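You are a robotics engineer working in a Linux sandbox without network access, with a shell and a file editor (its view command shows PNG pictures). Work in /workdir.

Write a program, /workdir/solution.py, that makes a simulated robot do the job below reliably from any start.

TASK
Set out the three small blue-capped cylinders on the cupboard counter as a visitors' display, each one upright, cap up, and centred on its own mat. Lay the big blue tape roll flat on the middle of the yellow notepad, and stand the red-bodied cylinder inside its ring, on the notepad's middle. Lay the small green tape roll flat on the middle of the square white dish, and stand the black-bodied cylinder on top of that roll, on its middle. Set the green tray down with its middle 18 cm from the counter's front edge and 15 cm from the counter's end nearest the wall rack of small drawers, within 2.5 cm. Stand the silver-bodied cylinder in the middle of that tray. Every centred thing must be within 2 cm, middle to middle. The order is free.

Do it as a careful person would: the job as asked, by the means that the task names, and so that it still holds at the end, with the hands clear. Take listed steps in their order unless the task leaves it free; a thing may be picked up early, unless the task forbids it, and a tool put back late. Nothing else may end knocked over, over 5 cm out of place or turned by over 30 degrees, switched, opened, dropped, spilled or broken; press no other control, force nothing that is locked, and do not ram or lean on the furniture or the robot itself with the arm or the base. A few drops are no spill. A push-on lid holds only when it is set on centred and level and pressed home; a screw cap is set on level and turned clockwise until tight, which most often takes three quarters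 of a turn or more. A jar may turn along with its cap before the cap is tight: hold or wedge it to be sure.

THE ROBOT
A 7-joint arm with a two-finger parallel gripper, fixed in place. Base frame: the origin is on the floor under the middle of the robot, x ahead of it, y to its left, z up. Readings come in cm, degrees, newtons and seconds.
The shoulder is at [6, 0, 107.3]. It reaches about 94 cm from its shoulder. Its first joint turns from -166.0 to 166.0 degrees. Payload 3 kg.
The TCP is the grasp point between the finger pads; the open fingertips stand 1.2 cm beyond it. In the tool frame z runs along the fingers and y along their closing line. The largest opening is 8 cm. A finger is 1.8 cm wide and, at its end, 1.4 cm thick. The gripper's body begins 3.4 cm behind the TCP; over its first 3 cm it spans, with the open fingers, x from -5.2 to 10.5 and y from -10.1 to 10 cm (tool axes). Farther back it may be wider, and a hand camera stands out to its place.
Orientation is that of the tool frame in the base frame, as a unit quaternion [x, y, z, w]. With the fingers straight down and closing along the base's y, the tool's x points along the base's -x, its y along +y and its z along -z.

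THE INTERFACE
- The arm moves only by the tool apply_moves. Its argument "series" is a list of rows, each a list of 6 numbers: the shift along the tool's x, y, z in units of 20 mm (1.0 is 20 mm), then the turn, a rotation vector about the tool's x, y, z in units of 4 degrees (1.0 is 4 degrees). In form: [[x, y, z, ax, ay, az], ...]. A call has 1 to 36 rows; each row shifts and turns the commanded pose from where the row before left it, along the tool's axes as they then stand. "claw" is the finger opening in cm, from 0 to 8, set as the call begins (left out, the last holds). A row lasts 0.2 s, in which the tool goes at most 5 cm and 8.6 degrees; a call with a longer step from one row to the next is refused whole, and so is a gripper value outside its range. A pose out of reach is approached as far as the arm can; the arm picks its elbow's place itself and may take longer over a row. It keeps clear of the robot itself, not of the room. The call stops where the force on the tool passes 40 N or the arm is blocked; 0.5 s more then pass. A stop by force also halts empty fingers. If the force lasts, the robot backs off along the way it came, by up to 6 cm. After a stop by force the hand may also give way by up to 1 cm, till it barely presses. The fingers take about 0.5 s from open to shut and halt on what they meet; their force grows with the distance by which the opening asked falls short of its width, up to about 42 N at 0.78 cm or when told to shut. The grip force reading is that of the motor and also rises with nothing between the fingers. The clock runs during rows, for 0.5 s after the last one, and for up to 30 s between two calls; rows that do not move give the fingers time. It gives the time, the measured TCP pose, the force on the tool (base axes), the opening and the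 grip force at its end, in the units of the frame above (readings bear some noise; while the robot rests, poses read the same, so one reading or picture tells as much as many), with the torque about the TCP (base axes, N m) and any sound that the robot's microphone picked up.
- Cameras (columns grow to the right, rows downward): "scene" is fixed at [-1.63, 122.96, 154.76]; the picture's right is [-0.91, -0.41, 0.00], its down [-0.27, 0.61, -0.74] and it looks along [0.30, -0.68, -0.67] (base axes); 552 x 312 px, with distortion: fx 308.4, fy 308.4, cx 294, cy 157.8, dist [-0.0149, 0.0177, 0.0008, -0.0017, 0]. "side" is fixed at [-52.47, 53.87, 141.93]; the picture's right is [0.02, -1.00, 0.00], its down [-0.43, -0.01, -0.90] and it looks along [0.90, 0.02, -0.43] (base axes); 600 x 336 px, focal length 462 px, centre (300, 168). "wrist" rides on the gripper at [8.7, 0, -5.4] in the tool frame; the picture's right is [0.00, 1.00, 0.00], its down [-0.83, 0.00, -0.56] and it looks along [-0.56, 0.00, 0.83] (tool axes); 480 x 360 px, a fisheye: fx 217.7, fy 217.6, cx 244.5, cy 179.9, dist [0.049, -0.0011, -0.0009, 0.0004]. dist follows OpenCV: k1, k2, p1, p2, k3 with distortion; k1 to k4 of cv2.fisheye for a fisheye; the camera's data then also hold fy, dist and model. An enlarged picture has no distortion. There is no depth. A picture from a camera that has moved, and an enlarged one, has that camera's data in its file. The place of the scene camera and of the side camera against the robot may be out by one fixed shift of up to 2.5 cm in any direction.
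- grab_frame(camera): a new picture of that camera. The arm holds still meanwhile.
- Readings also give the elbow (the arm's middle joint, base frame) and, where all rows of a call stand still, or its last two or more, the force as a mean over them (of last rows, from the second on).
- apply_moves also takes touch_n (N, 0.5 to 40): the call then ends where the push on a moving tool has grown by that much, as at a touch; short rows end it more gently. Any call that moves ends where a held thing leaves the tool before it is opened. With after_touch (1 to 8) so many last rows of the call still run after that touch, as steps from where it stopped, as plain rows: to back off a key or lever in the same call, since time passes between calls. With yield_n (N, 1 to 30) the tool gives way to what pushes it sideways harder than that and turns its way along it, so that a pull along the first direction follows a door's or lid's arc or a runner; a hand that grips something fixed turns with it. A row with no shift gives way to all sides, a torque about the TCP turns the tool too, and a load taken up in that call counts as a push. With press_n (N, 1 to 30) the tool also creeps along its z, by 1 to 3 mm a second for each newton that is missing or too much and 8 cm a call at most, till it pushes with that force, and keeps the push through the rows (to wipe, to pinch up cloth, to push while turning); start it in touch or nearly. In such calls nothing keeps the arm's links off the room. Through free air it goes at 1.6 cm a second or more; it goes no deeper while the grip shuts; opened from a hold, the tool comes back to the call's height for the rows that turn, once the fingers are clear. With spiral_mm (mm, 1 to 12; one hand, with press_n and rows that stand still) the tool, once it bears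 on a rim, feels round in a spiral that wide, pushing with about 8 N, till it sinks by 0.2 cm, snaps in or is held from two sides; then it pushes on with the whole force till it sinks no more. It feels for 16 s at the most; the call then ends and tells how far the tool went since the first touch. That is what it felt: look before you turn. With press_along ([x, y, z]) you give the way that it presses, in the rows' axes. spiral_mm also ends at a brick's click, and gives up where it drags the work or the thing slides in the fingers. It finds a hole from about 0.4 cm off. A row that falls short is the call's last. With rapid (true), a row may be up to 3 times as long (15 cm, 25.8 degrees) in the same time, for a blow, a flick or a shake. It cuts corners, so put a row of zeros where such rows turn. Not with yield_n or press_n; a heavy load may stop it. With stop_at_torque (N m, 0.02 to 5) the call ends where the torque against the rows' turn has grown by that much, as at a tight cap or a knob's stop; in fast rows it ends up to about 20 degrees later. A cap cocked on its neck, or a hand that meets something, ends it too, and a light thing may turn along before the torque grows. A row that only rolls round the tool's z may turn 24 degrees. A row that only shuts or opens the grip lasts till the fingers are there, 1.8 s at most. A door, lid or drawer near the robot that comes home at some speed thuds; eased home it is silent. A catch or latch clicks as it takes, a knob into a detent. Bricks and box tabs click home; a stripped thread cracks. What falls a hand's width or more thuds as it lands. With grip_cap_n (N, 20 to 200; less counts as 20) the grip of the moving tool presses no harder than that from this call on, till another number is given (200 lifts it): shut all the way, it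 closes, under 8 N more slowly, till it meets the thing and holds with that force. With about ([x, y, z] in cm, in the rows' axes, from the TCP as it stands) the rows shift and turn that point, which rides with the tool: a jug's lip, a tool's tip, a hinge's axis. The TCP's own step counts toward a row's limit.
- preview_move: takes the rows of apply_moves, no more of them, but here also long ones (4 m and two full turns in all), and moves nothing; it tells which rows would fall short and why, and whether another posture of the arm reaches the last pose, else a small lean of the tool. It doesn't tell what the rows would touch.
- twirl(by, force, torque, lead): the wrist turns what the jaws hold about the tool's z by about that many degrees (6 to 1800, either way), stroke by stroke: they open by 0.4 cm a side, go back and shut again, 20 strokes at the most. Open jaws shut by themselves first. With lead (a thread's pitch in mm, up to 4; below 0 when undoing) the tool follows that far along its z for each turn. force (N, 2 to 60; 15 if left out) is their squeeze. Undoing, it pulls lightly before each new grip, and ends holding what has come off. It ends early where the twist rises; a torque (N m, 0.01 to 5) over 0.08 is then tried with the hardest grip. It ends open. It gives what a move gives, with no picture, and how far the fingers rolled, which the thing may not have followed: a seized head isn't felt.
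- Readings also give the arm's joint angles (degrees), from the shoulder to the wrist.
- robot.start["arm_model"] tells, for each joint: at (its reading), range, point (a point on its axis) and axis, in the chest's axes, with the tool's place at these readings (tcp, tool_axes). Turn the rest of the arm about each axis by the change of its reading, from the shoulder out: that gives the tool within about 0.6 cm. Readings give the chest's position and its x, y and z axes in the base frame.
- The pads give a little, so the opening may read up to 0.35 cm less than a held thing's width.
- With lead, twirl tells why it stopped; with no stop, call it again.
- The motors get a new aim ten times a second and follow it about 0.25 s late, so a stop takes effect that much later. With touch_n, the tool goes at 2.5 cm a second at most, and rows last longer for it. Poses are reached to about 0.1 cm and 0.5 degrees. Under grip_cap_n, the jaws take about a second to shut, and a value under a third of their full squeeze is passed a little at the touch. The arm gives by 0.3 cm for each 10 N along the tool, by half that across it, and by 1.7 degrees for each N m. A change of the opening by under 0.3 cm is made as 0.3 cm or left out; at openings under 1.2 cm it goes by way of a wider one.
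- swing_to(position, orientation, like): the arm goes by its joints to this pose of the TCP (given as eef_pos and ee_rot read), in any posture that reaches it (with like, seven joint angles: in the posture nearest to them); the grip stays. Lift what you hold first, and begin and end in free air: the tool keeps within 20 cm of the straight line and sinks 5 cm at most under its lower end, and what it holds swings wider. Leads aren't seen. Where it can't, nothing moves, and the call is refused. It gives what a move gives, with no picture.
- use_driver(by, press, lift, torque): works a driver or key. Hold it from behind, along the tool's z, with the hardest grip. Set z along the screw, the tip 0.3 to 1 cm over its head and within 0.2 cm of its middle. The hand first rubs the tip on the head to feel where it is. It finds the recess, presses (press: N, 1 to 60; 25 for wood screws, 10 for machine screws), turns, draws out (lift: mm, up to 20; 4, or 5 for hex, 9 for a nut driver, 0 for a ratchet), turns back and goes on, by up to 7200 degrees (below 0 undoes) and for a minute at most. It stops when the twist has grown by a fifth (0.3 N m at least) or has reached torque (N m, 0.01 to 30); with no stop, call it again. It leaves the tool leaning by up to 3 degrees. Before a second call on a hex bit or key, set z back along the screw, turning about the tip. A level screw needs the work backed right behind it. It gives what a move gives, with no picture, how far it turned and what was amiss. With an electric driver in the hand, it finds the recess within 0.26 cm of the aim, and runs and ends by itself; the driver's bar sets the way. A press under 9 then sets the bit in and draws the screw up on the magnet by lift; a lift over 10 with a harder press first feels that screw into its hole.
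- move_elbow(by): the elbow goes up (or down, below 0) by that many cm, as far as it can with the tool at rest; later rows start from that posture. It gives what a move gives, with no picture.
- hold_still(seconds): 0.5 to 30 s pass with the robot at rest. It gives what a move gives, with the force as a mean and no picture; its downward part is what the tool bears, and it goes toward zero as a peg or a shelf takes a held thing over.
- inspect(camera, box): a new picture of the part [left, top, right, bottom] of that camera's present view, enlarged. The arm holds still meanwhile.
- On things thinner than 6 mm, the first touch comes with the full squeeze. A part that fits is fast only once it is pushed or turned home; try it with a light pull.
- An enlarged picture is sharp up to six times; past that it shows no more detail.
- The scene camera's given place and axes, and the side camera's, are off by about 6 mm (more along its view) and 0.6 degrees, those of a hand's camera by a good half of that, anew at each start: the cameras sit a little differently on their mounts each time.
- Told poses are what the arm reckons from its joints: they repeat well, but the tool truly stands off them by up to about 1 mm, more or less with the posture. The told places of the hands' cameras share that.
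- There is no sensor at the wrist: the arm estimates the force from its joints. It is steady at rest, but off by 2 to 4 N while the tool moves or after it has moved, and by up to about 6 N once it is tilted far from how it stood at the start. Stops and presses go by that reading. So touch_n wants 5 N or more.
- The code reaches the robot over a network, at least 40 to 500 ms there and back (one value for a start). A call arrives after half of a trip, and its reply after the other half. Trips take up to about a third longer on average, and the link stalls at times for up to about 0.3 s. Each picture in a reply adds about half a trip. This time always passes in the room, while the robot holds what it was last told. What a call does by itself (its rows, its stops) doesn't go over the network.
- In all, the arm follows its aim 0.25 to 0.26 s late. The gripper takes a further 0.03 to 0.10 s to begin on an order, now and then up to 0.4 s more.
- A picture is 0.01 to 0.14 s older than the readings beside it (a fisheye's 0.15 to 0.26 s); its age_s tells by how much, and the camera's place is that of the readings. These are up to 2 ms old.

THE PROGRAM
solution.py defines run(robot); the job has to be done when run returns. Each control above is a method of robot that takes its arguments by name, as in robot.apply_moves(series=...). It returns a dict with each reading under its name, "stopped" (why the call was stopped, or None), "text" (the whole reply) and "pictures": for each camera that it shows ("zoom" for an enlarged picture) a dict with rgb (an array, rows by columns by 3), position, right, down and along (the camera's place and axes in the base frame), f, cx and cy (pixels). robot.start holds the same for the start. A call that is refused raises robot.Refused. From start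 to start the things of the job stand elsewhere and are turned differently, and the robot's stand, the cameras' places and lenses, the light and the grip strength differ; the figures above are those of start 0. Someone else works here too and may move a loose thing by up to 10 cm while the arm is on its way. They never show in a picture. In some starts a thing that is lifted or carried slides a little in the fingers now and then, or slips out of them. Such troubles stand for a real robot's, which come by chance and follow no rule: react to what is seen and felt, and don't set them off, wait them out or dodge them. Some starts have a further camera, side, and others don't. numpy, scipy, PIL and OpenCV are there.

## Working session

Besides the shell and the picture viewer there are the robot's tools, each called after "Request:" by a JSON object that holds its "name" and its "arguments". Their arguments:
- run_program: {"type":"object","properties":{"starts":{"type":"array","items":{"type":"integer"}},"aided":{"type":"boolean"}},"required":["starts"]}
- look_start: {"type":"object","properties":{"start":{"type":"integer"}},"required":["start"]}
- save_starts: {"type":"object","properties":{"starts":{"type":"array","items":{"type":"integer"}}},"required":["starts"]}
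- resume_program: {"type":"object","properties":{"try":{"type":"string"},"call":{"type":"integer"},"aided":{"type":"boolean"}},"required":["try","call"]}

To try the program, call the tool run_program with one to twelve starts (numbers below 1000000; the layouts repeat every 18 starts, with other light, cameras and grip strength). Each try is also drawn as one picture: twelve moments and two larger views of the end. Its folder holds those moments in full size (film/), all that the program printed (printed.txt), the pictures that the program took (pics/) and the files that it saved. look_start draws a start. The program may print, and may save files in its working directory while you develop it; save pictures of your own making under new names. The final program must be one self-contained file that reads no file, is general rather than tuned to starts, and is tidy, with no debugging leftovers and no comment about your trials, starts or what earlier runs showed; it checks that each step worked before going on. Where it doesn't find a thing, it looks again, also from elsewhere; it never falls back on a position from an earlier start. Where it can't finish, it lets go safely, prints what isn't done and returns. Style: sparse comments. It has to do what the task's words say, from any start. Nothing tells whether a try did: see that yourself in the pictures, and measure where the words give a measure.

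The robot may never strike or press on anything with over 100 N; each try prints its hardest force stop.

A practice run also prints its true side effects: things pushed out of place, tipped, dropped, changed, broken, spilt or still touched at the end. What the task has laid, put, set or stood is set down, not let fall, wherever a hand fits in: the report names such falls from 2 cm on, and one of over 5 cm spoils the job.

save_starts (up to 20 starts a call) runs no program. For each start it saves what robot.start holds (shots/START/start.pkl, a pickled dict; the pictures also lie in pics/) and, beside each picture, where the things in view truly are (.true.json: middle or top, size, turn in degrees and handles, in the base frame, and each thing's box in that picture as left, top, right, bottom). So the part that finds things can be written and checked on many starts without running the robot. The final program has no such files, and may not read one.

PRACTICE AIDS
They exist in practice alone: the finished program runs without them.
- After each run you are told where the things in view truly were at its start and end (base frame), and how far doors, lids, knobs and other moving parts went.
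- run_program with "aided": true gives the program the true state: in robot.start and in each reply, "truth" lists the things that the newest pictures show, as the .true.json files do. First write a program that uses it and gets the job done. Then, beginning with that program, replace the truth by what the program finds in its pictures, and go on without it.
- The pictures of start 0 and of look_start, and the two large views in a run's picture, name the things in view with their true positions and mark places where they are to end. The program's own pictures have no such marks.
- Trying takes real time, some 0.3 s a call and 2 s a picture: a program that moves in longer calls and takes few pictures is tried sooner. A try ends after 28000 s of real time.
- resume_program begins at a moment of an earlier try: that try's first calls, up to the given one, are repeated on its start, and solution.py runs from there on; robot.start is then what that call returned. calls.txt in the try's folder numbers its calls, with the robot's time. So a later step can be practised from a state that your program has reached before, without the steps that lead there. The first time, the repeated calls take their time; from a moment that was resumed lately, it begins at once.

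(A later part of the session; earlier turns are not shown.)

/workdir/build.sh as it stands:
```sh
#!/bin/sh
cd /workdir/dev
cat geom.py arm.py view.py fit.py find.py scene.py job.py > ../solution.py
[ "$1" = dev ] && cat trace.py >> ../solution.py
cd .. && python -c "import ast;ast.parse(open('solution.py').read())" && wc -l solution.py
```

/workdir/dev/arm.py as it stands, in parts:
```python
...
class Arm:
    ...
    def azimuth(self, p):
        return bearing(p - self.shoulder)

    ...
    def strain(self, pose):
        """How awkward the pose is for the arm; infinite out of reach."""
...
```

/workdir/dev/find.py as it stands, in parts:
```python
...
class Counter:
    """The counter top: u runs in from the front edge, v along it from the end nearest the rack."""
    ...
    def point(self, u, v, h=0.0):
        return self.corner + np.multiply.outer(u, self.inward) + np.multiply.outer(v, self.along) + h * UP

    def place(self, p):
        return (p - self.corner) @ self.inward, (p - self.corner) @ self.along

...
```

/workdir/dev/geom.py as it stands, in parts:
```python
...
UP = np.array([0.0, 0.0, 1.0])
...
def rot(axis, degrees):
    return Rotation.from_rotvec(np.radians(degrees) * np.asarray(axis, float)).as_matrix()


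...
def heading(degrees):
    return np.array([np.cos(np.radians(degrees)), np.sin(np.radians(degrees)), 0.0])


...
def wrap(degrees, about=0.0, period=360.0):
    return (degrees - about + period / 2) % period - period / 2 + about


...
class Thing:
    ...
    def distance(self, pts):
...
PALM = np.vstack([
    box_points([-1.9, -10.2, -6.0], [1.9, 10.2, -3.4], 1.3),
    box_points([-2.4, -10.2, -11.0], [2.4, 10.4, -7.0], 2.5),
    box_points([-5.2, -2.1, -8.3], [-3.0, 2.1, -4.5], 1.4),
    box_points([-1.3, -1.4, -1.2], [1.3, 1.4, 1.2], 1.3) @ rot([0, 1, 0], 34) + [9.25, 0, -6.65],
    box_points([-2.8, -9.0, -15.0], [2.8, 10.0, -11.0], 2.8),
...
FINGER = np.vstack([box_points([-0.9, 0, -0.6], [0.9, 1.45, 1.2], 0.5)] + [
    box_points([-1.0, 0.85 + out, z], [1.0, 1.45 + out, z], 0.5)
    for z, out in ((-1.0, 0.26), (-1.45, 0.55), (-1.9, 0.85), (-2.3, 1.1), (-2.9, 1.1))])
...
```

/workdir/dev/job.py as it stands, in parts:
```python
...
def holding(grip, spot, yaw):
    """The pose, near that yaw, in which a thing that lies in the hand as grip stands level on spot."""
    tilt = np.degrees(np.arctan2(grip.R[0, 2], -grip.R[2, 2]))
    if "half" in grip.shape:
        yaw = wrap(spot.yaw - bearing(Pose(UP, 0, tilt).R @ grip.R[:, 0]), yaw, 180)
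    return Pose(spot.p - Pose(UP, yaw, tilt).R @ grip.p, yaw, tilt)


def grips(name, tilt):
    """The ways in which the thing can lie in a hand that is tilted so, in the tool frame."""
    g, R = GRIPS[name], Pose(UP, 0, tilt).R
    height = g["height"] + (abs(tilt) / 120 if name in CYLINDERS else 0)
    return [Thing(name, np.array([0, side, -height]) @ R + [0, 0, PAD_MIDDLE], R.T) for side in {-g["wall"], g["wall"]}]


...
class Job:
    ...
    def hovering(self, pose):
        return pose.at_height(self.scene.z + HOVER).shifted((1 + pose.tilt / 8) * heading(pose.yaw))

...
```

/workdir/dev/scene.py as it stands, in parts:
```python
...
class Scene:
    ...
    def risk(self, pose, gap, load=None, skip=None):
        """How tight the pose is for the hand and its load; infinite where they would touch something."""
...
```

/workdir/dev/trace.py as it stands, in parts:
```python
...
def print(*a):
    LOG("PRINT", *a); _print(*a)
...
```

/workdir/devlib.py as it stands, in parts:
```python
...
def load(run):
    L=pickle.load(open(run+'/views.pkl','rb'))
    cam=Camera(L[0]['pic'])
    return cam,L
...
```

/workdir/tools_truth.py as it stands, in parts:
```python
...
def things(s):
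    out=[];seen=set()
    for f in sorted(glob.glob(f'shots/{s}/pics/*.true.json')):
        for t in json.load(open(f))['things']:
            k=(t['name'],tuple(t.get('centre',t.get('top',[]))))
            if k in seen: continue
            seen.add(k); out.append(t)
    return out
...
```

View /workdir/pics/a.png

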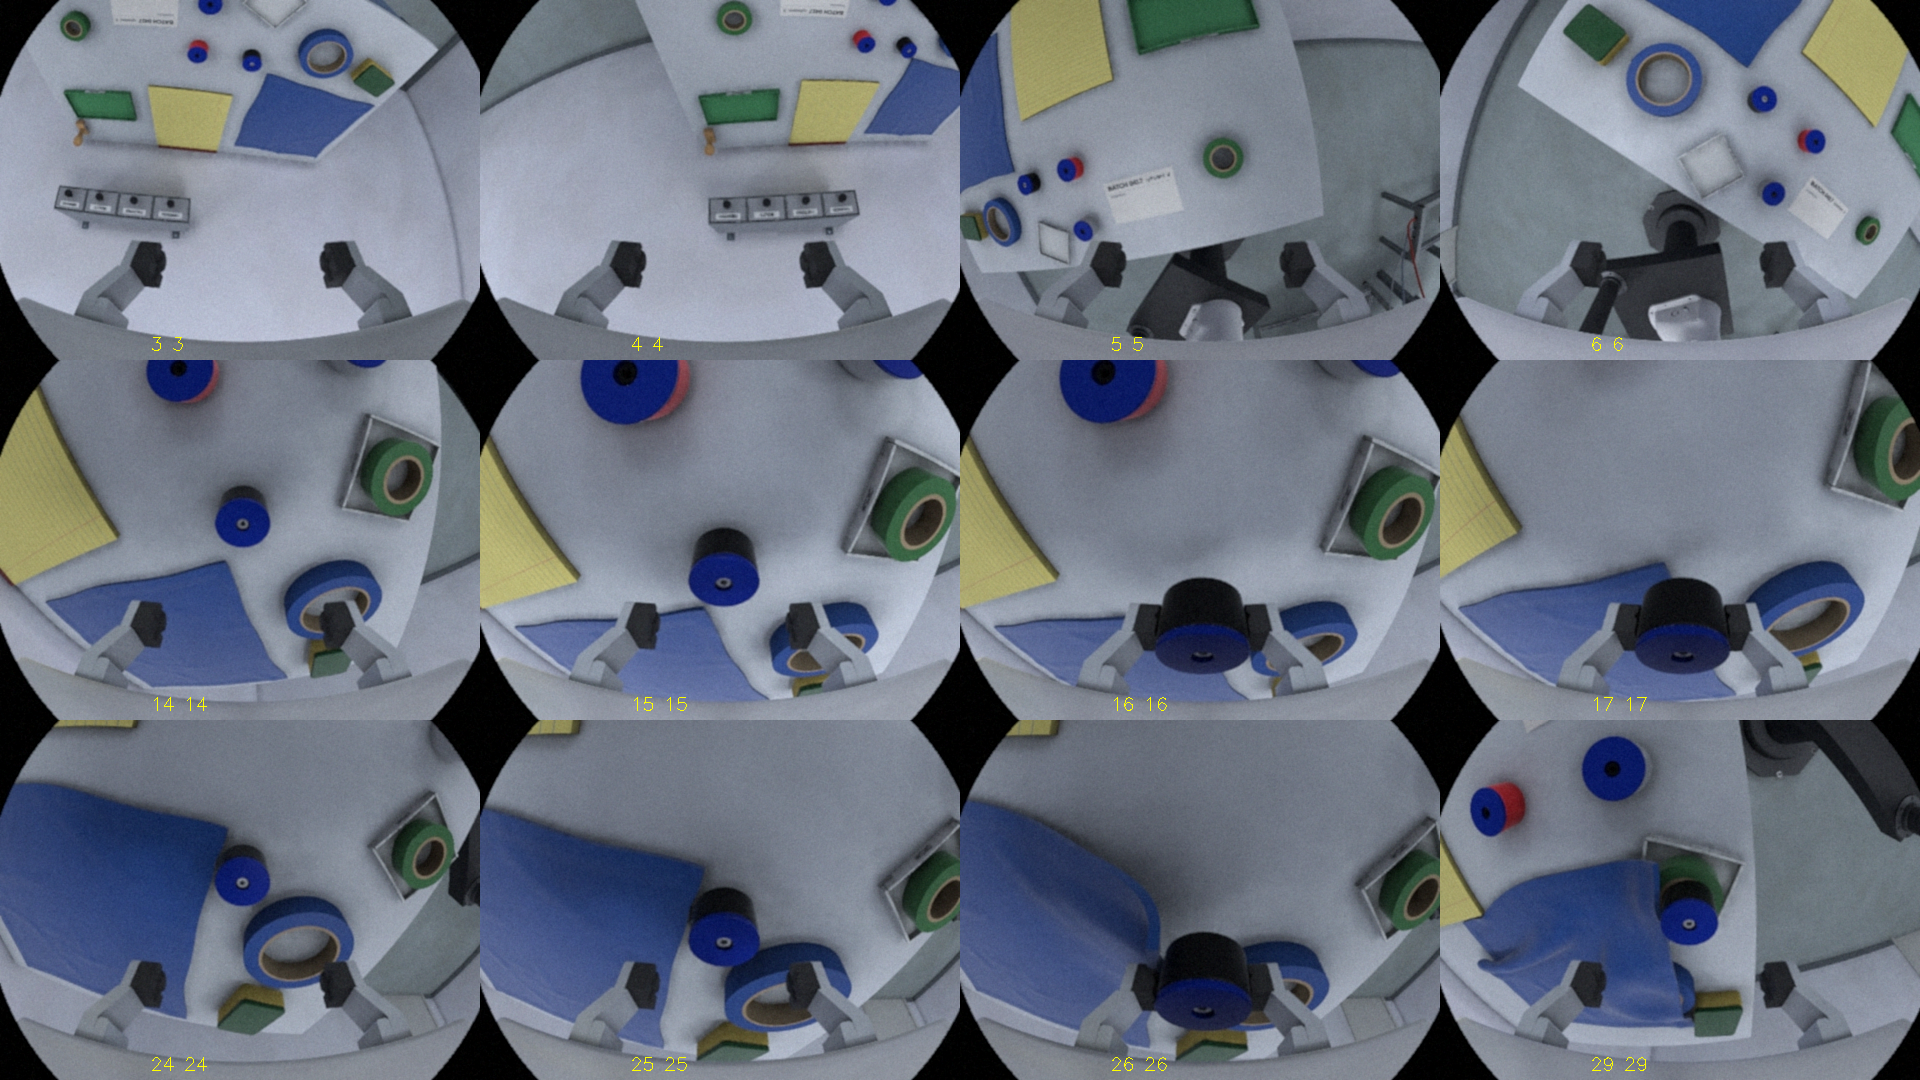

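```bash
cd /workdir && cat tools_truth.py | head -20; ls shots/0 shots/0/pics; cat > simlib.py <<'E'
import pickle,glob,sys,time,json
for f in ('geom','arm','view','fit','find','scene','job'): exec(compile(open(f'/workdir/dev/{f}.py').read(),f,'exec'))
np.set_printoptions(precision=2,suppress=True,linewidth=200)
class Fake:
    Refused=KeyError
def world(s):
    r=Fake();r.start=pickle.load(open(f'/workdir/shots/{s}/start.pkl','rb'));job=Job(r);W=job.things
    T=[]
    for f in glob.glob(f'/workdir/shots/{s}/pics/*.true.json'):
        d=json.load(open(f));T+=d if isinstance(d,list) else d['things']
    names={'masking tape':'ring','insulating tape':'roll','notepad':'pad','finished goods tray':'tray','weighing dish':'dish','finished small-bore cylinder':'black'}
    for t in T:
        if t['name']=='cupboard counter':
            a=wrap(t['yaw']+180);u,v=heading(a),heading(a+90);o=np.array(t['top'])-22*u-46*v
    for t in T:
        n=names.get(t['name'])
        if n=='dish' and 'top' in t: W[n]=Thing(n,np.array(t['top'])-0.3*UP,rot(UP,t['yaw']))
        elif n and 'centre' in t: W[n]=Thing(n,[*t['centre'][:2],t['foot_top_z'][0]],rot(UP,t['yaw']+(90 if n=='pad' else 0)))
    rack=Thing('rack',o+53.3*u+25*v+22*UP,rot(UP,a))
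    C=job.scene.counter=Counter([o,o+92*v],u,rack);job.scene.z=o[2]
    for n,p in dict(red=(20,42),black=(20,53),silver=(9,43)).items(): W[n]=Thing(n,C.point(*p))
    job.tray_yaw=a+90
    return job
E
python - <<'E'
exec(open('/workdir/simlib.py').read())
job=world(0);sc=job.scene;arm=job.arm;C=sc.counter;print(len(PALM),len(FINGER),sorted(job.things))
t=job.things['tray']
for tilt in (0,24):
  for grip in grips('tray',tilt):
    for yaw in arm.azimuth(t.p)+np.array([-45,135]):
        p=holding(grip,t,yaw);h=job.hovering(p)
        pts=PALM@h.R.T+h.p
        print(tilt,grip.p,round(p.yaw),np.array(C.place(p.p)),arm.strain(p),sc.risk(p,3,skip='tray'),arm.strain(h),sc.risk(h,8),C.rack.distance(pts).min())
E
```

```text
import json,glob,pickle,numpy as np
def things(s):
    out=[];seen=set()
    for f in sorted(glob.glob(f'shots/{s}/pics/*.true.json')):
        for t in json.load(open(f))['things']:
            k=(t['name'],tuple(t.get('centre',t.get('top',[]))))
            if k in seen: continue
            seen.add(k); out.append(t)
    return out
if __name__=='__main__':
  for s in range(18):
    st=pickle.load(open(f'shots/{s}/start.pkl','rb'))
    print('==',s,st['eef_pos'],st['ee_rot'],st['chest position'],[(c,p['position'].round(0).tolist(),p['rgb'].shape[:2],p['f']) for c,p in st['pictures'].items()])
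    for t in sorted(things(s),key=lambda t:t['name']):
        print('   ',t['name'],t.get('centre',t.get('top')),t.get('size'),t.get('yaw'),t.get('tilt'))
shots/0:
pics
start.pkl

shots/0/pics:
000_scene.json
000_scene.png
000_scene.true.json
000_side.json
000_side.png
000_side.true.json
000_wrist.json
000_wrist.png
000_wrist.true.json
618 232 ['black', 'dish', 'pad', 'red', 'ring', 'roll', 'silver', 'tray']
0 [ 0.   -5.55  1.7 ] -45 [46.15 15.38] inf inf inf inf -3.5
0 [ 0.   -5.55  1.7 ] 135 [35.05 15.38] 3.32778058995915e-31 1.0 3.3427582995327226e-31 inf 0.0
0 [0.   5.55 1.7 ] -45 [35.05 15.38] 0.22281442804618135 1.2228144280461812 0.21126086389626306 inf -0.44690834520620726
0 [0.   5.55 1.7 ] 135 [46.15 15.38] inf inf inf inf -3.5
24 [-0.57 -5.55  1.58] -45 [46.15 15.26] inf inf inf inf -3.268983790849111
24 [-0.57 -5.55  1.58] 135 [35.05 15.5 ] 3.895446848612799 5.55504493537883 3.9558210928630464 inf -0.025167977450536227
24 [-0.57  5.55  1.58] -45 [35.05 15.26] 4.1123959872400695 5.771994074006101 4.387643293106074 inf -0.44690834520620193
24 [-0.57  5.55  1.58] 135 [46.15 15.5 ] inf inf inf inf -3.670158405959839
```

```bash
cd /workdir/dev; ls; wc -l *.py; cat build.sh; cat geom.py arm.py
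```

```text
aided.py
aided2.py
arm.py
find.py
fit.py
geom.py
job.py
scene.py
trace.py
view.py
   82 aided.py
   85 aided2.py
   92 arm.py
  220 find.py
  183 fit.py
  155 geom.py
  487 job.py
  133 scene.py
   62 trace.py
  106 view.py
 1605 total
import numpy as np
import cv2
from scipy import ndimage
from scipy.optimize import least_squares
from scipy.spatial.transform import Rotation

UP = np.array([0.0, 0.0, 1.0])
CYLINDERS = ("red", "black", "silver")

# Sizes in cm. A thing's frame lies in the middle of its underside.
SHAPES = {
    "ring": dict(r=5.6, hole=3.8, h=2.5),
    "roll": dict(r=3.1, hole=1.6, h=1.9),
    "tray": dict(half=(10.0, 5.75), wall=0.4, floor=0.3, h=1.4),
    "dish": dict(half=(4.0, 4.0), wall=0.4, floor=0.3, h=1.0),
    "pad": dict(half=(14.85, 10.5), h=0.8),
    "rack": dict(half=(8.7, 19.2), h=7.5),
}
SHAPES.update({name: dict(r=2.0, h=2.9) for name in CYLINDERS})


def rot(axis, degrees):
    return Rotation.from_rotvec(np.radians(degrees) * np.asarray(axis, float)).as_matrix()


def unit(v):
    v = np.asarray(v, float)
    return v / np.maximum(np.linalg.norm(v, axis=-1, keepdims=True), 1e-9)


def heading(degrees):
    return np.array([np.cos(np.radians(degrees)), np.sin(np.radians(degrees)), 0.0])


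def bearing(v):
    return float(np.degrees(np.arctan2(v[1], v[0])))


def wrap(degrees, about=0.0, period=360.0):
    return (degrees - about + period / 2) % period - period / 2 + about


def apart(a, b):
    return float(np.hypot(a[0] - b[0], a[1] - b[1]))


def box_points(lo, hi, step):
    axes = [np.linspace(a, b, max(2, int(np.ceil((b - a) / step)) + 1)) for a, b in zip(lo, hi)]
    pts = np.stack(np.meshgrid(*axes), -1).reshape(-1, 3)
    return pts[(np.isclose(pts, lo) | np.isclose(pts, hi)).any(1)]


def circle_points(r, heights, n=24):
    a = np.linspace(0, 2 * np.pi, n, endpoint=False)
    return np.vstack([np.c_[r * np.cos(a), r * np.sin(a), np.full(n, float(h))] for h in heights])


def join(a, b):
    """Signed distance to the overlap of two shapes that extend at right angles to each other."""
    return np.hypot(np.maximum(a, 0), np.maximum(b, 0)) + np.minimum(np.maximum(a, b), 0)


class Thing:
    def __init__(self, name, p, R=None, shape=None):
        self.name = name
        self.p = np.array(p, float)
        self.R = np.eye(3) if R is None else np.array(R, float)
        self.shape = shape or SHAPES[name]

    @property
    def middle(self):
        return self.p + self.R[:, 2] * self.shape["h"] / 2

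    @property
    def top(self):
        upright = abs(self.R[2, 2])
        width = self.shape.get("r") or max(self.shape["half"])
        return self.middle[2] + upright * self.shape["h"] / 2 + width * np.sqrt(max(1 - upright ** 2, 0))

    @property
    def yaw(self):
        return bearing(self.R[:, 0])

    @property
    def lean(self):
        return float(np.degrees(np.arccos(np.clip(self.R[2, 2], -1, 1))))

    def at(self, p, R=None):
        return Thing(self.name, p, self.R if R is None else R, self.shape)

    def points(self):
        s = self.shape
        if "r" in s:
            local = circle_points(s["r"], (0, s["h"]))
            if "hole" in s:
                local = np.vstack([local, circle_points(s["hole"], (0,))])
        else:
            local = box_points([-s["half"][0], -s["half"][1], 0], [*s["half"], s["h"]], 1.5)
        return local @ self.R.T + self.p

    def distance(self, pts):
        s = self.shape
        q = (pts - self.p) @ self.R
        tall = np.abs(q[..., 2] - s["h"] / 2) - s["h"] / 2
        if "r" in s:
            r = np.hypot(q[..., 0], q[..., 1])
            return join(np.maximum(r - s["r"], s["hole"] - r) if "hole" in s else r - s["r"], tall)
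        wide = join(np.abs(q[..., 0]) - s["half"][0], np.abs(q[..., 1]) - s["half"][1])
        if "wall" not in s:
            return join(wide, tall)
        floor = join(wide, np.abs(q[..., 2] - s["floor"] / 2) - s["floor"] / 2)
        return np.minimum(floor, join(np.maximum(wide, -wide - s["wall"]), tall))


class Pose:
    """A tool pose. At tilt 0 the fingers point down and the camera looks along yaw;
    tilt leans the fingers about their closing line so that the camera rises."""

    def __init__(self, p, yaw, tilt=0.0):
        self.p, self.yaw, self.tilt = np.array(p, float), float(yaw), float(tilt)
        self.R = rot(UP, yaw) @ rot([0, 1, 0], 180 + tilt)

    def shifted(self, d):
        return Pose(self.p + d, self.yaw, self.tilt)

    def at_height(self, z):
        return Pose([self.p[0], self.p[1], z], self.yaw, self.tilt)

    def toward(self, other, s):
        return Pose(self.p + s * (other.p - self.p), self.yaw + s * (other.yaw - self.yaw),
                    self.tilt + s * (other.tilt - self.tilt))

    def steps_to(self, other, cm, degrees):
        turn = np.hypot(other.yaw - self.yaw, other.tilt - self.tilt)
        return max(np.linalg.norm(other.p - self.p) / cm, turn / degrees)


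# The hand in the tool frame.
PAD_MIDDLE = 0.3
CAMERA = np.array([8.7, 0.0, -5.4])
PALM = np.vstack([
    box_points([-1.9, -10.2, -6.0], [1.9, 10.2, -3.4], 1.3),
    box_points([-2.4, -10.2, -11.0], [2.4, 10.4, -7.0], 2.5),
    box_points([-5.2, -2.1, -8.3], [-3.0, 2.1, -4.5], 1.4),
    box_points([-1.3, -1.4, -1.2], [1.3, 1.4, 1.2], 1.3) @ rot([0, 1, 0], 34) + [9.25, 0, -6.65],
    box_points([-2.8, -9.0, -15.0], [2.8, 10.0, -11.0], 2.8),
    circle_points(4.5, np.arange(-29.0, -10.0, 1.5), 16)])
FINGER = np.vstack([box_points([-0.9, 0, -0.6], [0.9, 1.45, 1.2], 0.5)] + [
    box_points([-1.0, 0.85 + out, z], [1.0, 1.45 + out, z], 0.5)
    for z, out in ((-1.0, 0.26), (-1.45, 0.55), (-1.9, 0.85), (-2.3, 1.1), (-2.9, 1.1))])


def finger_points(gap):
    one = FINGER + [0, gap / 2, 0]
    return np.vstack([one, one * [1, -1, 1]])


class Trouble(Exception):
    """A step did not go as planned."""


class Arm:
    def __init__(self, robot):
        self.robot = robot
        self.state = robot.start
        self.shoulder = np.array(robot.start["chest position"]) + robot.start["arm_model"]["point"][0]
        self.pose = self.measured()

    @property
    def tcp(self):
        return np.array(self.state["eef_pos"], float)

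    @property
    def axes(self):
        return Rotation.from_quat(self.state["ee_rot"]).as_matrix()

    @property
    def gap(self):
        return float(self.state["finger_gap"])

    def measured(self):
        R = self.axes
        yaw = wrap(bearing(R[:, 1]) - 90, self.azimuth(self.tcp) + 45)
        return Pose(self.tcp, yaw, -np.degrees(np.arctan2(R[:, 2] @ heading(yaw), -R[2, 2])))

    def azimuth(self, p):
        return bearing(p - self.shoulder)

    def polar(self, radius, azimuth, rise):
        return self.shoulder + radius * heading(azimuth) + rise * UP

    def strain(self, pose):
        """How awkward the pose is for the arm; infinite out of reach."""
        flange = pose.p - 20.7 * pose.R[:, 2] - self.shoulder
        along = flange @ pose.R[:, 2]
        stretch = np.hypot(along, np.sqrt(max(flange @ flange - along ** 2, 0.0)) - 8.8)
        inside = min(apart(flange, [0, 0]) - 21, apart(pose.p, self.shoulder) - 23)
        roll = pose.yaw - self.azimuth(pose.p)
        if stretch > 69 or inside < 0 or not -100 <= roll <= 200:
            return np.inf
        sideways = abs(pose.tilt * np.sin(np.radians(roll)))
        return float(ramp(stretch, 63, 69) + ramp(-inside, -6, 0) + ramp(abs(roll - 50), 115, 150) / 2 + (sideways / 12) ** 2)

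    def call(self, control, **arguments):
        try:
            self.state = getattr(self.robot, control)(**arguments)
        except self.robot.Refused as refusal:
            raise Trouble(f"{control} was refused: {refusal}") from None
        return self.state["stopped"]

    def move(self, path, pace=3.0, **options):
        """Follows the poses at about pace cm a row. Returns why it stopped short, or None."""
        rows, p, R, last = [], self.tcp, self.axes, self.pose
        for goal in path:
            count = int(np.ceil(1.3 * last.steps_to(goal, pace, min(7.5, 4.0 * pace)))) + 1
            for t in np.arange(1, count + 1) / count:
                pose = last.toward(goal, 0.45 * t + 0.55 * t * t * (3 - 2 * t))
                turn = Rotation.from_matrix(R.T @ pose.R).as_rotvec(degrees=True)
                parts = int(max(np.linalg.norm(turn) / 8.3, np.linalg.norm(pose.p - p) / 4.8)) + 1
                for _ in range(parts):
                    rows.append([float(x) for x in np.r_[(pose.p - p) @ R / 2, turn / 4] / parts])
                    R = R @ Rotation.from_rotvec(turn / parts, degrees=True).as_matrix()
                p = pose.p
            last = goal
        rows += [[0.0] * 6] * 2
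        stopped = None
        while rows and not stopped:
            stopped, rows = self.call("apply_moves", series=rows[:36], **options), rows[36:]
            self.pose = self.measured()
        if not stopped and self.pose.steps_to(last, 0.7, 3.0) > 1:
            stopped = "it fell short"
        if not stopped:
            self.pose = last
        return stopped

    def grip(self, gap):
        self.call("apply_moves", series=[[0.0] * 6] * 4, claw=float(np.clip(gap, 0, 8)))

    @property
    def twisted(self):
        return abs(self.state["joint angles"][2]) > 30

    def untwist(self):
        joints, azimuth = self.state["joint angles"], self.azimuth(self.tcp)
        like = [azimuth, joints[1], 0.0, joints[3], 0.0, joints[5], azimuth - self.pose.yaw]
        self.call("swing_to", position=self.state["eef_pos"], orientation=self.state["ee_rot"], like=like)
        self.pose = self.measured()cat: build.sh: No such file or directory
```

```bash
cd /workdir/dev; cat view.py fit.py
```

```text
class Camera:
    """The wrist camera: its lens, its colour cast and the error of its mount."""

    def __init__(self, picture):
        self.f = np.array([picture["f"], picture["fy"]])
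        self.centre = np.array([picture["cx"], picture["cy"]]) - 0.5
        self.dist = np.array(picture["dist"])
        self.mount = np.zeros(6)
        rows, columns = picture["rgb"].shape[:2]
        self.size = np.array([columns, rows])
        grid = np.stack(np.meshgrid(np.arange(0.5, columns, 2), np.arange(0.5, rows, 2)), -1)
        self.rays = self.unproject(grid)
        pixels = cv2.blur(picture["rgb"].astype(np.float32), (5, 5))[::4, ::4].reshape(-1, 3)
        self.lens = ndimage.binary_erosion(self.rays[..., 2] > np.cos(np.radians(61)), border_value=1)
        grey = pixels[pixels.min(1) > np.maximum(0.7 * pixels.max(1), 50)]
        grey = grey[grey.mean(1) >= np.median(grey.mean(1))]
        self.cast = np.median(grey / grey.mean(1, keepdims=True), 0)

    def bend(self, angle):
        return angle * (1 + sum(k * angle ** (2 * i + 2) for i, k in enumerate(self.dist)))

    def project(self, d):
        r = np.maximum(np.hypot(d[..., 0], d[..., 1]), 1e-9)
        bent = self.bend(np.minimum(np.arctan2(r, d[..., 2]), 1.7))
        return self.centre + self.f * d[..., :2] * (bent / r)[..., None]

    def unproject(self, uv):
        m = (uv - self.centre) / self.f
        r = np.maximum(np.linalg.norm(m, axis=-1), 1e-9)
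        table = np.linspace(0, 1.7, 400)
        angle = np.interp(r, self.bend(table), table)
        return np.concatenate([m * (np.sin(angle) / r)[..., None], np.cos(angle)[..., None]], -1)


def sample(image, uv):
    flat = uv.reshape(-1, 2)
    values = ndimage.map_coordinates(image, [flat[:, 1], flat[:, 0]], order=1, output=np.float32)
    return values.reshape(uv.shape[:-1])


def ramp(x, lo, hi):
    return np.clip((x - lo) / (hi - lo), 0, 1)


class View:
    """One wrist picture, split into maps of how much each pixel has of each colour."""

    def __init__(self, camera, picture, tcp, axes, gap):
        self.camera, self.tcp, self.axes, self.gap = camera, tcp, axes, gap
        self.told_p = tcp + axes @ CAMERA
        self.told_R = np.array([picture["right"], picture["down"], picture["along"]], float).T
        self.free = self.past_hand(tcp, axes, gap)
        rgb = cv2.GaussianBlur(picture["rgb"].astype(np.float32), (0, 0), 0.7) / camera.cast
        rgb /= np.percentile(rgb.max(2)[self.free > 0], 75)
        r, g, b = np.moveaxis(rgb.astype(np.float32), 2, 0)
        top = np.maximum(np.maximum(r, g), b)
        scale = top + 0.15
        self.maps = {
            "blue": ramp((b - np.maximum(r, g)) / scale, 0.06, 0.24),
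            "cap": ramp((b - np.maximum(r, g)) / scale, 0.12, 0.52),
            "green": ramp((g - np.maximum(r, b)) / scale, 0.06, 0.20),
            "warm": ramp((r - b) / scale, 0.06, 0.28),
            "yellow": ramp((np.minimum(r, g) - b) / scale, 0.06, 0.28),
            "red": ramp((r - np.maximum(g, b)) / scale, 0.15, 0.40),
            "tint": ramp((top - np.minimum(np.minimum(r, g), b)) / scale, 0.13, 0.25),
            "light": np.log((r + g + b) / 3 + 0.1)}

    def past_hand(self, tcp, axes, gap):
        origin = (self.told_p - tcp) @ axes
        rays = self.camera.rays @ self.told_R.T @ axes
        boxes = [([-2.4, -10.2, -11.0], [1.9, 10.2, -3.4])]
        for lo, hi, z0, z1 in ((0, 1.45, -0.6, 1.2), (0.9, 2.0, -1.5, -0.6), (1.1, 2.55, -3.4, -1.5)):
            boxes.append(([-0.9, gap / 2 + lo, z0], [0.9, gap / 2 + hi, z1]))
            boxes.append(([-0.9, -gap / 2 - hi, z0], [0.9, -gap / 2 - lo, z1]))
        free = self.camera.lens.copy()
        inverse = 1 / np.where(np.abs(rays) < 1e-6, 1e-6, rays)
        for lo, hi in boxes:
            a, b = (np.array(lo) - 0.3 - origin) * inverse, (np.array(hi) + 0.3 - origin) * inverse
            enter, leave = np.minimum(a, b).max(-1), np.maximum(a, b).min(-1)
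            free &= (enter > leave) | (leave < 0)
        return cv2.resize(free.astype(np.float32), tuple(self.camera.size), interpolation=cv2.INTER_NEAREST)

    def frame(self, mount=None):
        mount = self.camera.mount if mount is None else mount
        return (self.told_p + self.told_R @ mount[:3],
                self.told_R @ Rotation.from_rotvec(np.radians(mount[3:])).as_matrix())

    @property
    def eye(self):
        return self.frame()[0]

    def pixels(self, pts, mount=None):
        eye, R = self.frame(mount)
        return self.camera.project((pts - eye) @ R)

    def on_plane(self, uv, z):
        eye, R = self.frame()
        d = self.camera.unproject(np.asarray(uv, float)) @ R.T
        return eye + d * ((z - eye[2]) / np.minimum(d[..., 2], -0.05))[..., None]

    def look_up(self, key, pts):
        """The map's values at these points, and whether the picture shows them."""
        uv = self.pixels(pts)
        return sample(self.maps[key], uv), (sample(self.free, uv) > 0.99).astype(np.float32)


CAP = 0.4
COLOURS = dict(ring="blue", roll="green", tray="green", pad="warm", dish="light", red="cap", black="cap", silver="cap")
CORES = dict(ring=4.15, roll=2.0)
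# How far inside a true edge each colour map changes, in pixels.
BLEED = dict(blue=0.4, green=0.7, warm=0.0, light=-0.4, cap=0.95)


def outline(thing, eye):
    """Points on the edge of the thing's colour as seen from eye, in its frame, with the
    outward direction and the side that each belongs to."""
    s = thing.shape
    e = (eye - thing.p) @ thing.R
    if "r" in s:
        out = circle_points(1.0, (0,), 48)
        pts, side = out * s["r"], np.zeros(48, int)
    else:
        half = np.array([*s["half"], 0.0]) - (s["wall"] if thing.name == "dish" else 0)
        along = np.linspace(-0.88, 0.88, 20)[:, None]
        sides = [heading(a).round() for a in (0, 90, 180, 270)]
        pts = np.vstack([(n + along * np.cross(UP, n)) * half for n in sides])
        out, side = np.repeat(sides, 20, 0), np.repeat(np.arange(4), 20)
    low = s["h"] - CAP if thing.name in CYLINDERS else 0.0
    near, far = (s["h"], low) if e[2] > low else (low, s["h"] - CAP if thing.name in CYLINDERS else s["h"])
    if thing.name == "dish":
        return pts * [1, 1, 0] + s["h"] * UP, out, side
    pts[:, 2] = np.where(((e - pts) * out).sum(1) > 0, far, near)
    if thing.name in CORES:
        return (np.vstack([pts, out * CORES[thing.name] + near * UP]), np.vstack([out, -out]), np.r_[side, side])
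    return pts, out, side


def hidden(eye, pts, others):
    """Which of the points lie behind one of the other things."""
    blocked = np.zeros(len(pts), bool)
    way = eye - pts
    length = np.linalg.norm(way, axis=1)
    for other in others:
        s = other.shape
        radius = np.hypot(s.get("r") or np.hypot(*s["half"]), s["h"] / 2) + 0.3
        nearest = ((other.middle - pts) * way).sum(1) / length
        off = np.linalg.norm(pts + way * (nearest / length)[:, None] - other.middle, axis=1)
        ask = (off < radius) & (nearest > -radius) & (pts[:, 2] < other.top - 0.15) & ~blocked
        if ask.any():
            t = np.linspace(np.maximum(nearest[ask] - radius, 0.5), np.maximum(nearest[ask] + radius, 0.5), 24)
            ray = pts[ask] + way[ask] * (t / length[ask])[..., None]
            blocked[ask] = ((other.distance(ray) < 0.25) & (ray[..., 2] < other.top + 0.15)).any(0)
    return blocked


class Edges:
    """The edges that a view shows within reach (cm) of a thing's expected outline."""

    def __init__(self, view, thing, others, reach):
        eye = view.eye
        local, out, side = outline(thing, eye)
        pts, out = local @ thing.R.T + thing.p, out @ thing.R.T
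        uv = view.pixels(pts)
        step = (view.pixels(pts + 0.1 * out) - uv) * 10
        tangent = unit(view.pixels(pts + 0.1 * np.cross(thing.R[:, 2], out)) - uv)
        normal = tangent[:, ::-1] * [1, -1]
        scale = (step * normal).sum(1)
        normal *= np.sign(scale)[:, None]
        scale = np.abs(scale)
        margin = uv[:, None] + normal[:, None] * np.array([-3.0, 0, 3.0])[:, None]
        clear = scale > (6.5 if thing.name == "dish" else 1.0)
        shown = clear & (sample(view.free, margin).min(1) > 0.99) & ~hidden(eye, pts, others)
        limit = np.maximum(reach * scale, 2.5)
        span = min(int(limit[shown].max(initial=3)), 40) + 3
        t = np.arange(-span, span + 1.0)
        line = uv[:, None] + normal[:, None] * t[:, None]
        profile = sample(view.maps[COLOURS[thing.name]], line)
        usable = sample(view.free, line) > 0.99
        least = 0.2
        if thing.name == "dish":
            profile, least = -profile, 0.025
            usable &= sample(view.maps["tint"], line) < 0.3
        drop = np.zeros_like(profile)
        drop[:, 1:-1] = (profile[:, :-2] - profile[:, 2:]) * (usable[:, :-2] & usable[:, 2:])
        pick = np.argmax(drop * (np.abs(t) <= limit[:, None]) * (1 - 0.4 * np.abs(t) / limit[:, None]), 1)
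        around = np.clip(pick[:, None] + np.arange(-2, 3), 0, 2 * span)
        near = np.take_along_axis(drop, around, 1)
        weight = np.maximum(near - 0.3 * near.max(1, keepdims=True), 0) + 1e-9
        offset = (t[around] * weight).sum(1) / weight.sum(1) + BLEED[COLOURS[thing.name]]
        found = shown & (near[:, 2] > least)
        self.view, self.local, self.normal = view, local[found], normal[found]
        self.uv = (uv + normal * offset[:, None])[found]
        self.agree = found & (np.abs(offset) < np.maximum(1.8, 0.2 * scale))
        self.shown, self.side = shown, side

    def misses(self, thing, mount=None):
        return ((self.view.pixels(self.local @ thing.R.T + thing.p, mount) - self.uv) * self.normal).sum(1)


def solve(residuals, sigma, x, firm=0):
    """Least squares from x with a prior about zero; all but the first few (firm) residuals may
    be outliers. Returns the answer and its covariance."""
    prior = 1 / np.asarray(sigma, float) ** 2
    for _ in range(2):
        r = residuals(x)
        J = np.array([(residuals(x + 1e-3 * d) - r) * 1e3 for d in np.eye(len(x))]).T
        step = np.zeros(len(x))
        for _ in range(5):
            e = r + J @ step
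            spread = max(0.5, 1.2 * np.median(np.abs(e))) if len(e) else 1.0
            w = 0.5 / (1 + (e / spread) ** 2)
            w[:firm] = 6.0
            H = J.T @ (J * w[:, None]) + np.diag(prior)
            step = -np.linalg.solve(H, J.T @ (w * r) + prior * x)
        x = x + step
    return x, np.linalg.inv(H)


def nudged(thing, x, axes=np.eye(3), pivot=None):
    turn = Rotation.from_rotvec(axes @ np.radians(x[3:6])).as_matrix()
    pivot = thing.middle if pivot is None else pivot
    return thing.at(pivot + turn @ (thing.p - pivot) + axes @ x[:3], turn @ thing.R)


FLAT = (5, 5, 1e-3, 1e-3, 1e-3, 15)


def refine(views, thing, others, freedom=FLAT, axes=np.eye(3), pivot=None, reaches=(1.3, 0.7, 0.35)):
    """Fits the thing to its edges. The result tells how much of the outline was in view (shown),
    how much of that lies on an edge (agree) and how uncertain its place is (spread, cm)."""
    start, x = thing, np.zeros(7)
    sigma = np.r_[freedom, 0.15]
    for reach in reaches:
        edges = [Edges(view, thing, others, reach) for view in views]
        x, cov = solve(lambda y: np.concatenate([e.misses(nudged(start, y, axes, pivot)) + y[6] for e in edges]),
                       sigma, x)
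        thing = nudged(start, x, axes, pivot)
    edges = [Edges(view, thing, others, reaches[-1]) for view in views]
    shown, agree = sum(e.shown.astype(int) for e in edges), sum(e.agree.astype(int) for e in edges)
    side = edges[0].side
    parts = [agree[side == i].sum() / shown[side == i].sum() for i in set(side) if shown[side == i].sum() >= 6]
    thing.shown = float(np.mean(shown > 0))
    thing.agree = min(agree.sum() / max(shown.sum(), 1), min(parts, default=0) + 0.25)
    thing.spread = float(np.sqrt(np.linalg.eigvalsh(cov[:2, :2])[-1]))
    misses = np.concatenate([e.misses(thing) for e in edges])
    thing.misfit = float(np.minimum(np.abs(misses), 3).mean()) if len(misses) else 3.0
    return thing


def finger_pads(views):
    """Where the two black finger pads are, and where the pictures show them."""
    view, light = views[0], np.max([v.maps["light"] for v in views], 0)
    pts, seen = [], []
    for side in (-1, 1):
        p = view.tcp + view.axes @ [0, side * (view.gap / 2 + 0.5), 0.27]
        x, y = view.pixels(p).round().astype(int) - [36, 42]
        window = light[y:y + 85, x:x + 73]
        dark, bright = np.percentile(window, [8, 60])
        labels, count = ndimage.label(ndimage.binary_opening(window < 0.65 * dark + 0.35 * bright, iterations=3))
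        if count:
            blob = labels == np.argmax(np.bincount(labels.ravel())[1:]) + 1
            if 800 < blob.sum() < 1600:
                pts.append(p)
                seen.append(np.add(ndimage.center_of_mass(blob)[::-1], [x, y]))
    return np.reshape(pts, (-1, 3)), np.reshape(seen, (-1, 2))


def calibrate(views, things):
    """Adjusts the camera's mount, the counter's height and the things' places together.
    Returns the things and the change of height."""
    camera = views[0].camera
    pads, pads_seen = finger_pads(views)
    x = np.zeros(7 + 4 * len(things))

    def placed(y):
        return [nudged(t, np.array([a, b, y[6], 0, 0, turn])) for t, (a, b, turn, _) in zip(things, y[7:].reshape(-1, 4))]

    def residuals(y):
        misses = [e.misses(t, y[:6]) + grow for t, own, grow in zip(placed(y), edges, y[10::4]) for e in own if len(e.uv)]
        return np.concatenate([(views[0].pixels(pads, y[:6]) - pads_seen).ravel()] + misses)

    for reach in (1.0, 0.5, 0.3):
        now = placed(x)
        edges = [[Edges(v, t, [o for o in now if o is not t], reach) for v in views] for t in now]
        x, _ = solve(residuals, np.r_[[0.3] * 3, [0.25] * 3, 3, [3, 3, 10, 0.2] * len(things)], x, pads.size)
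        camera.mount = x[:6]
    return placed(x), x[6]
```

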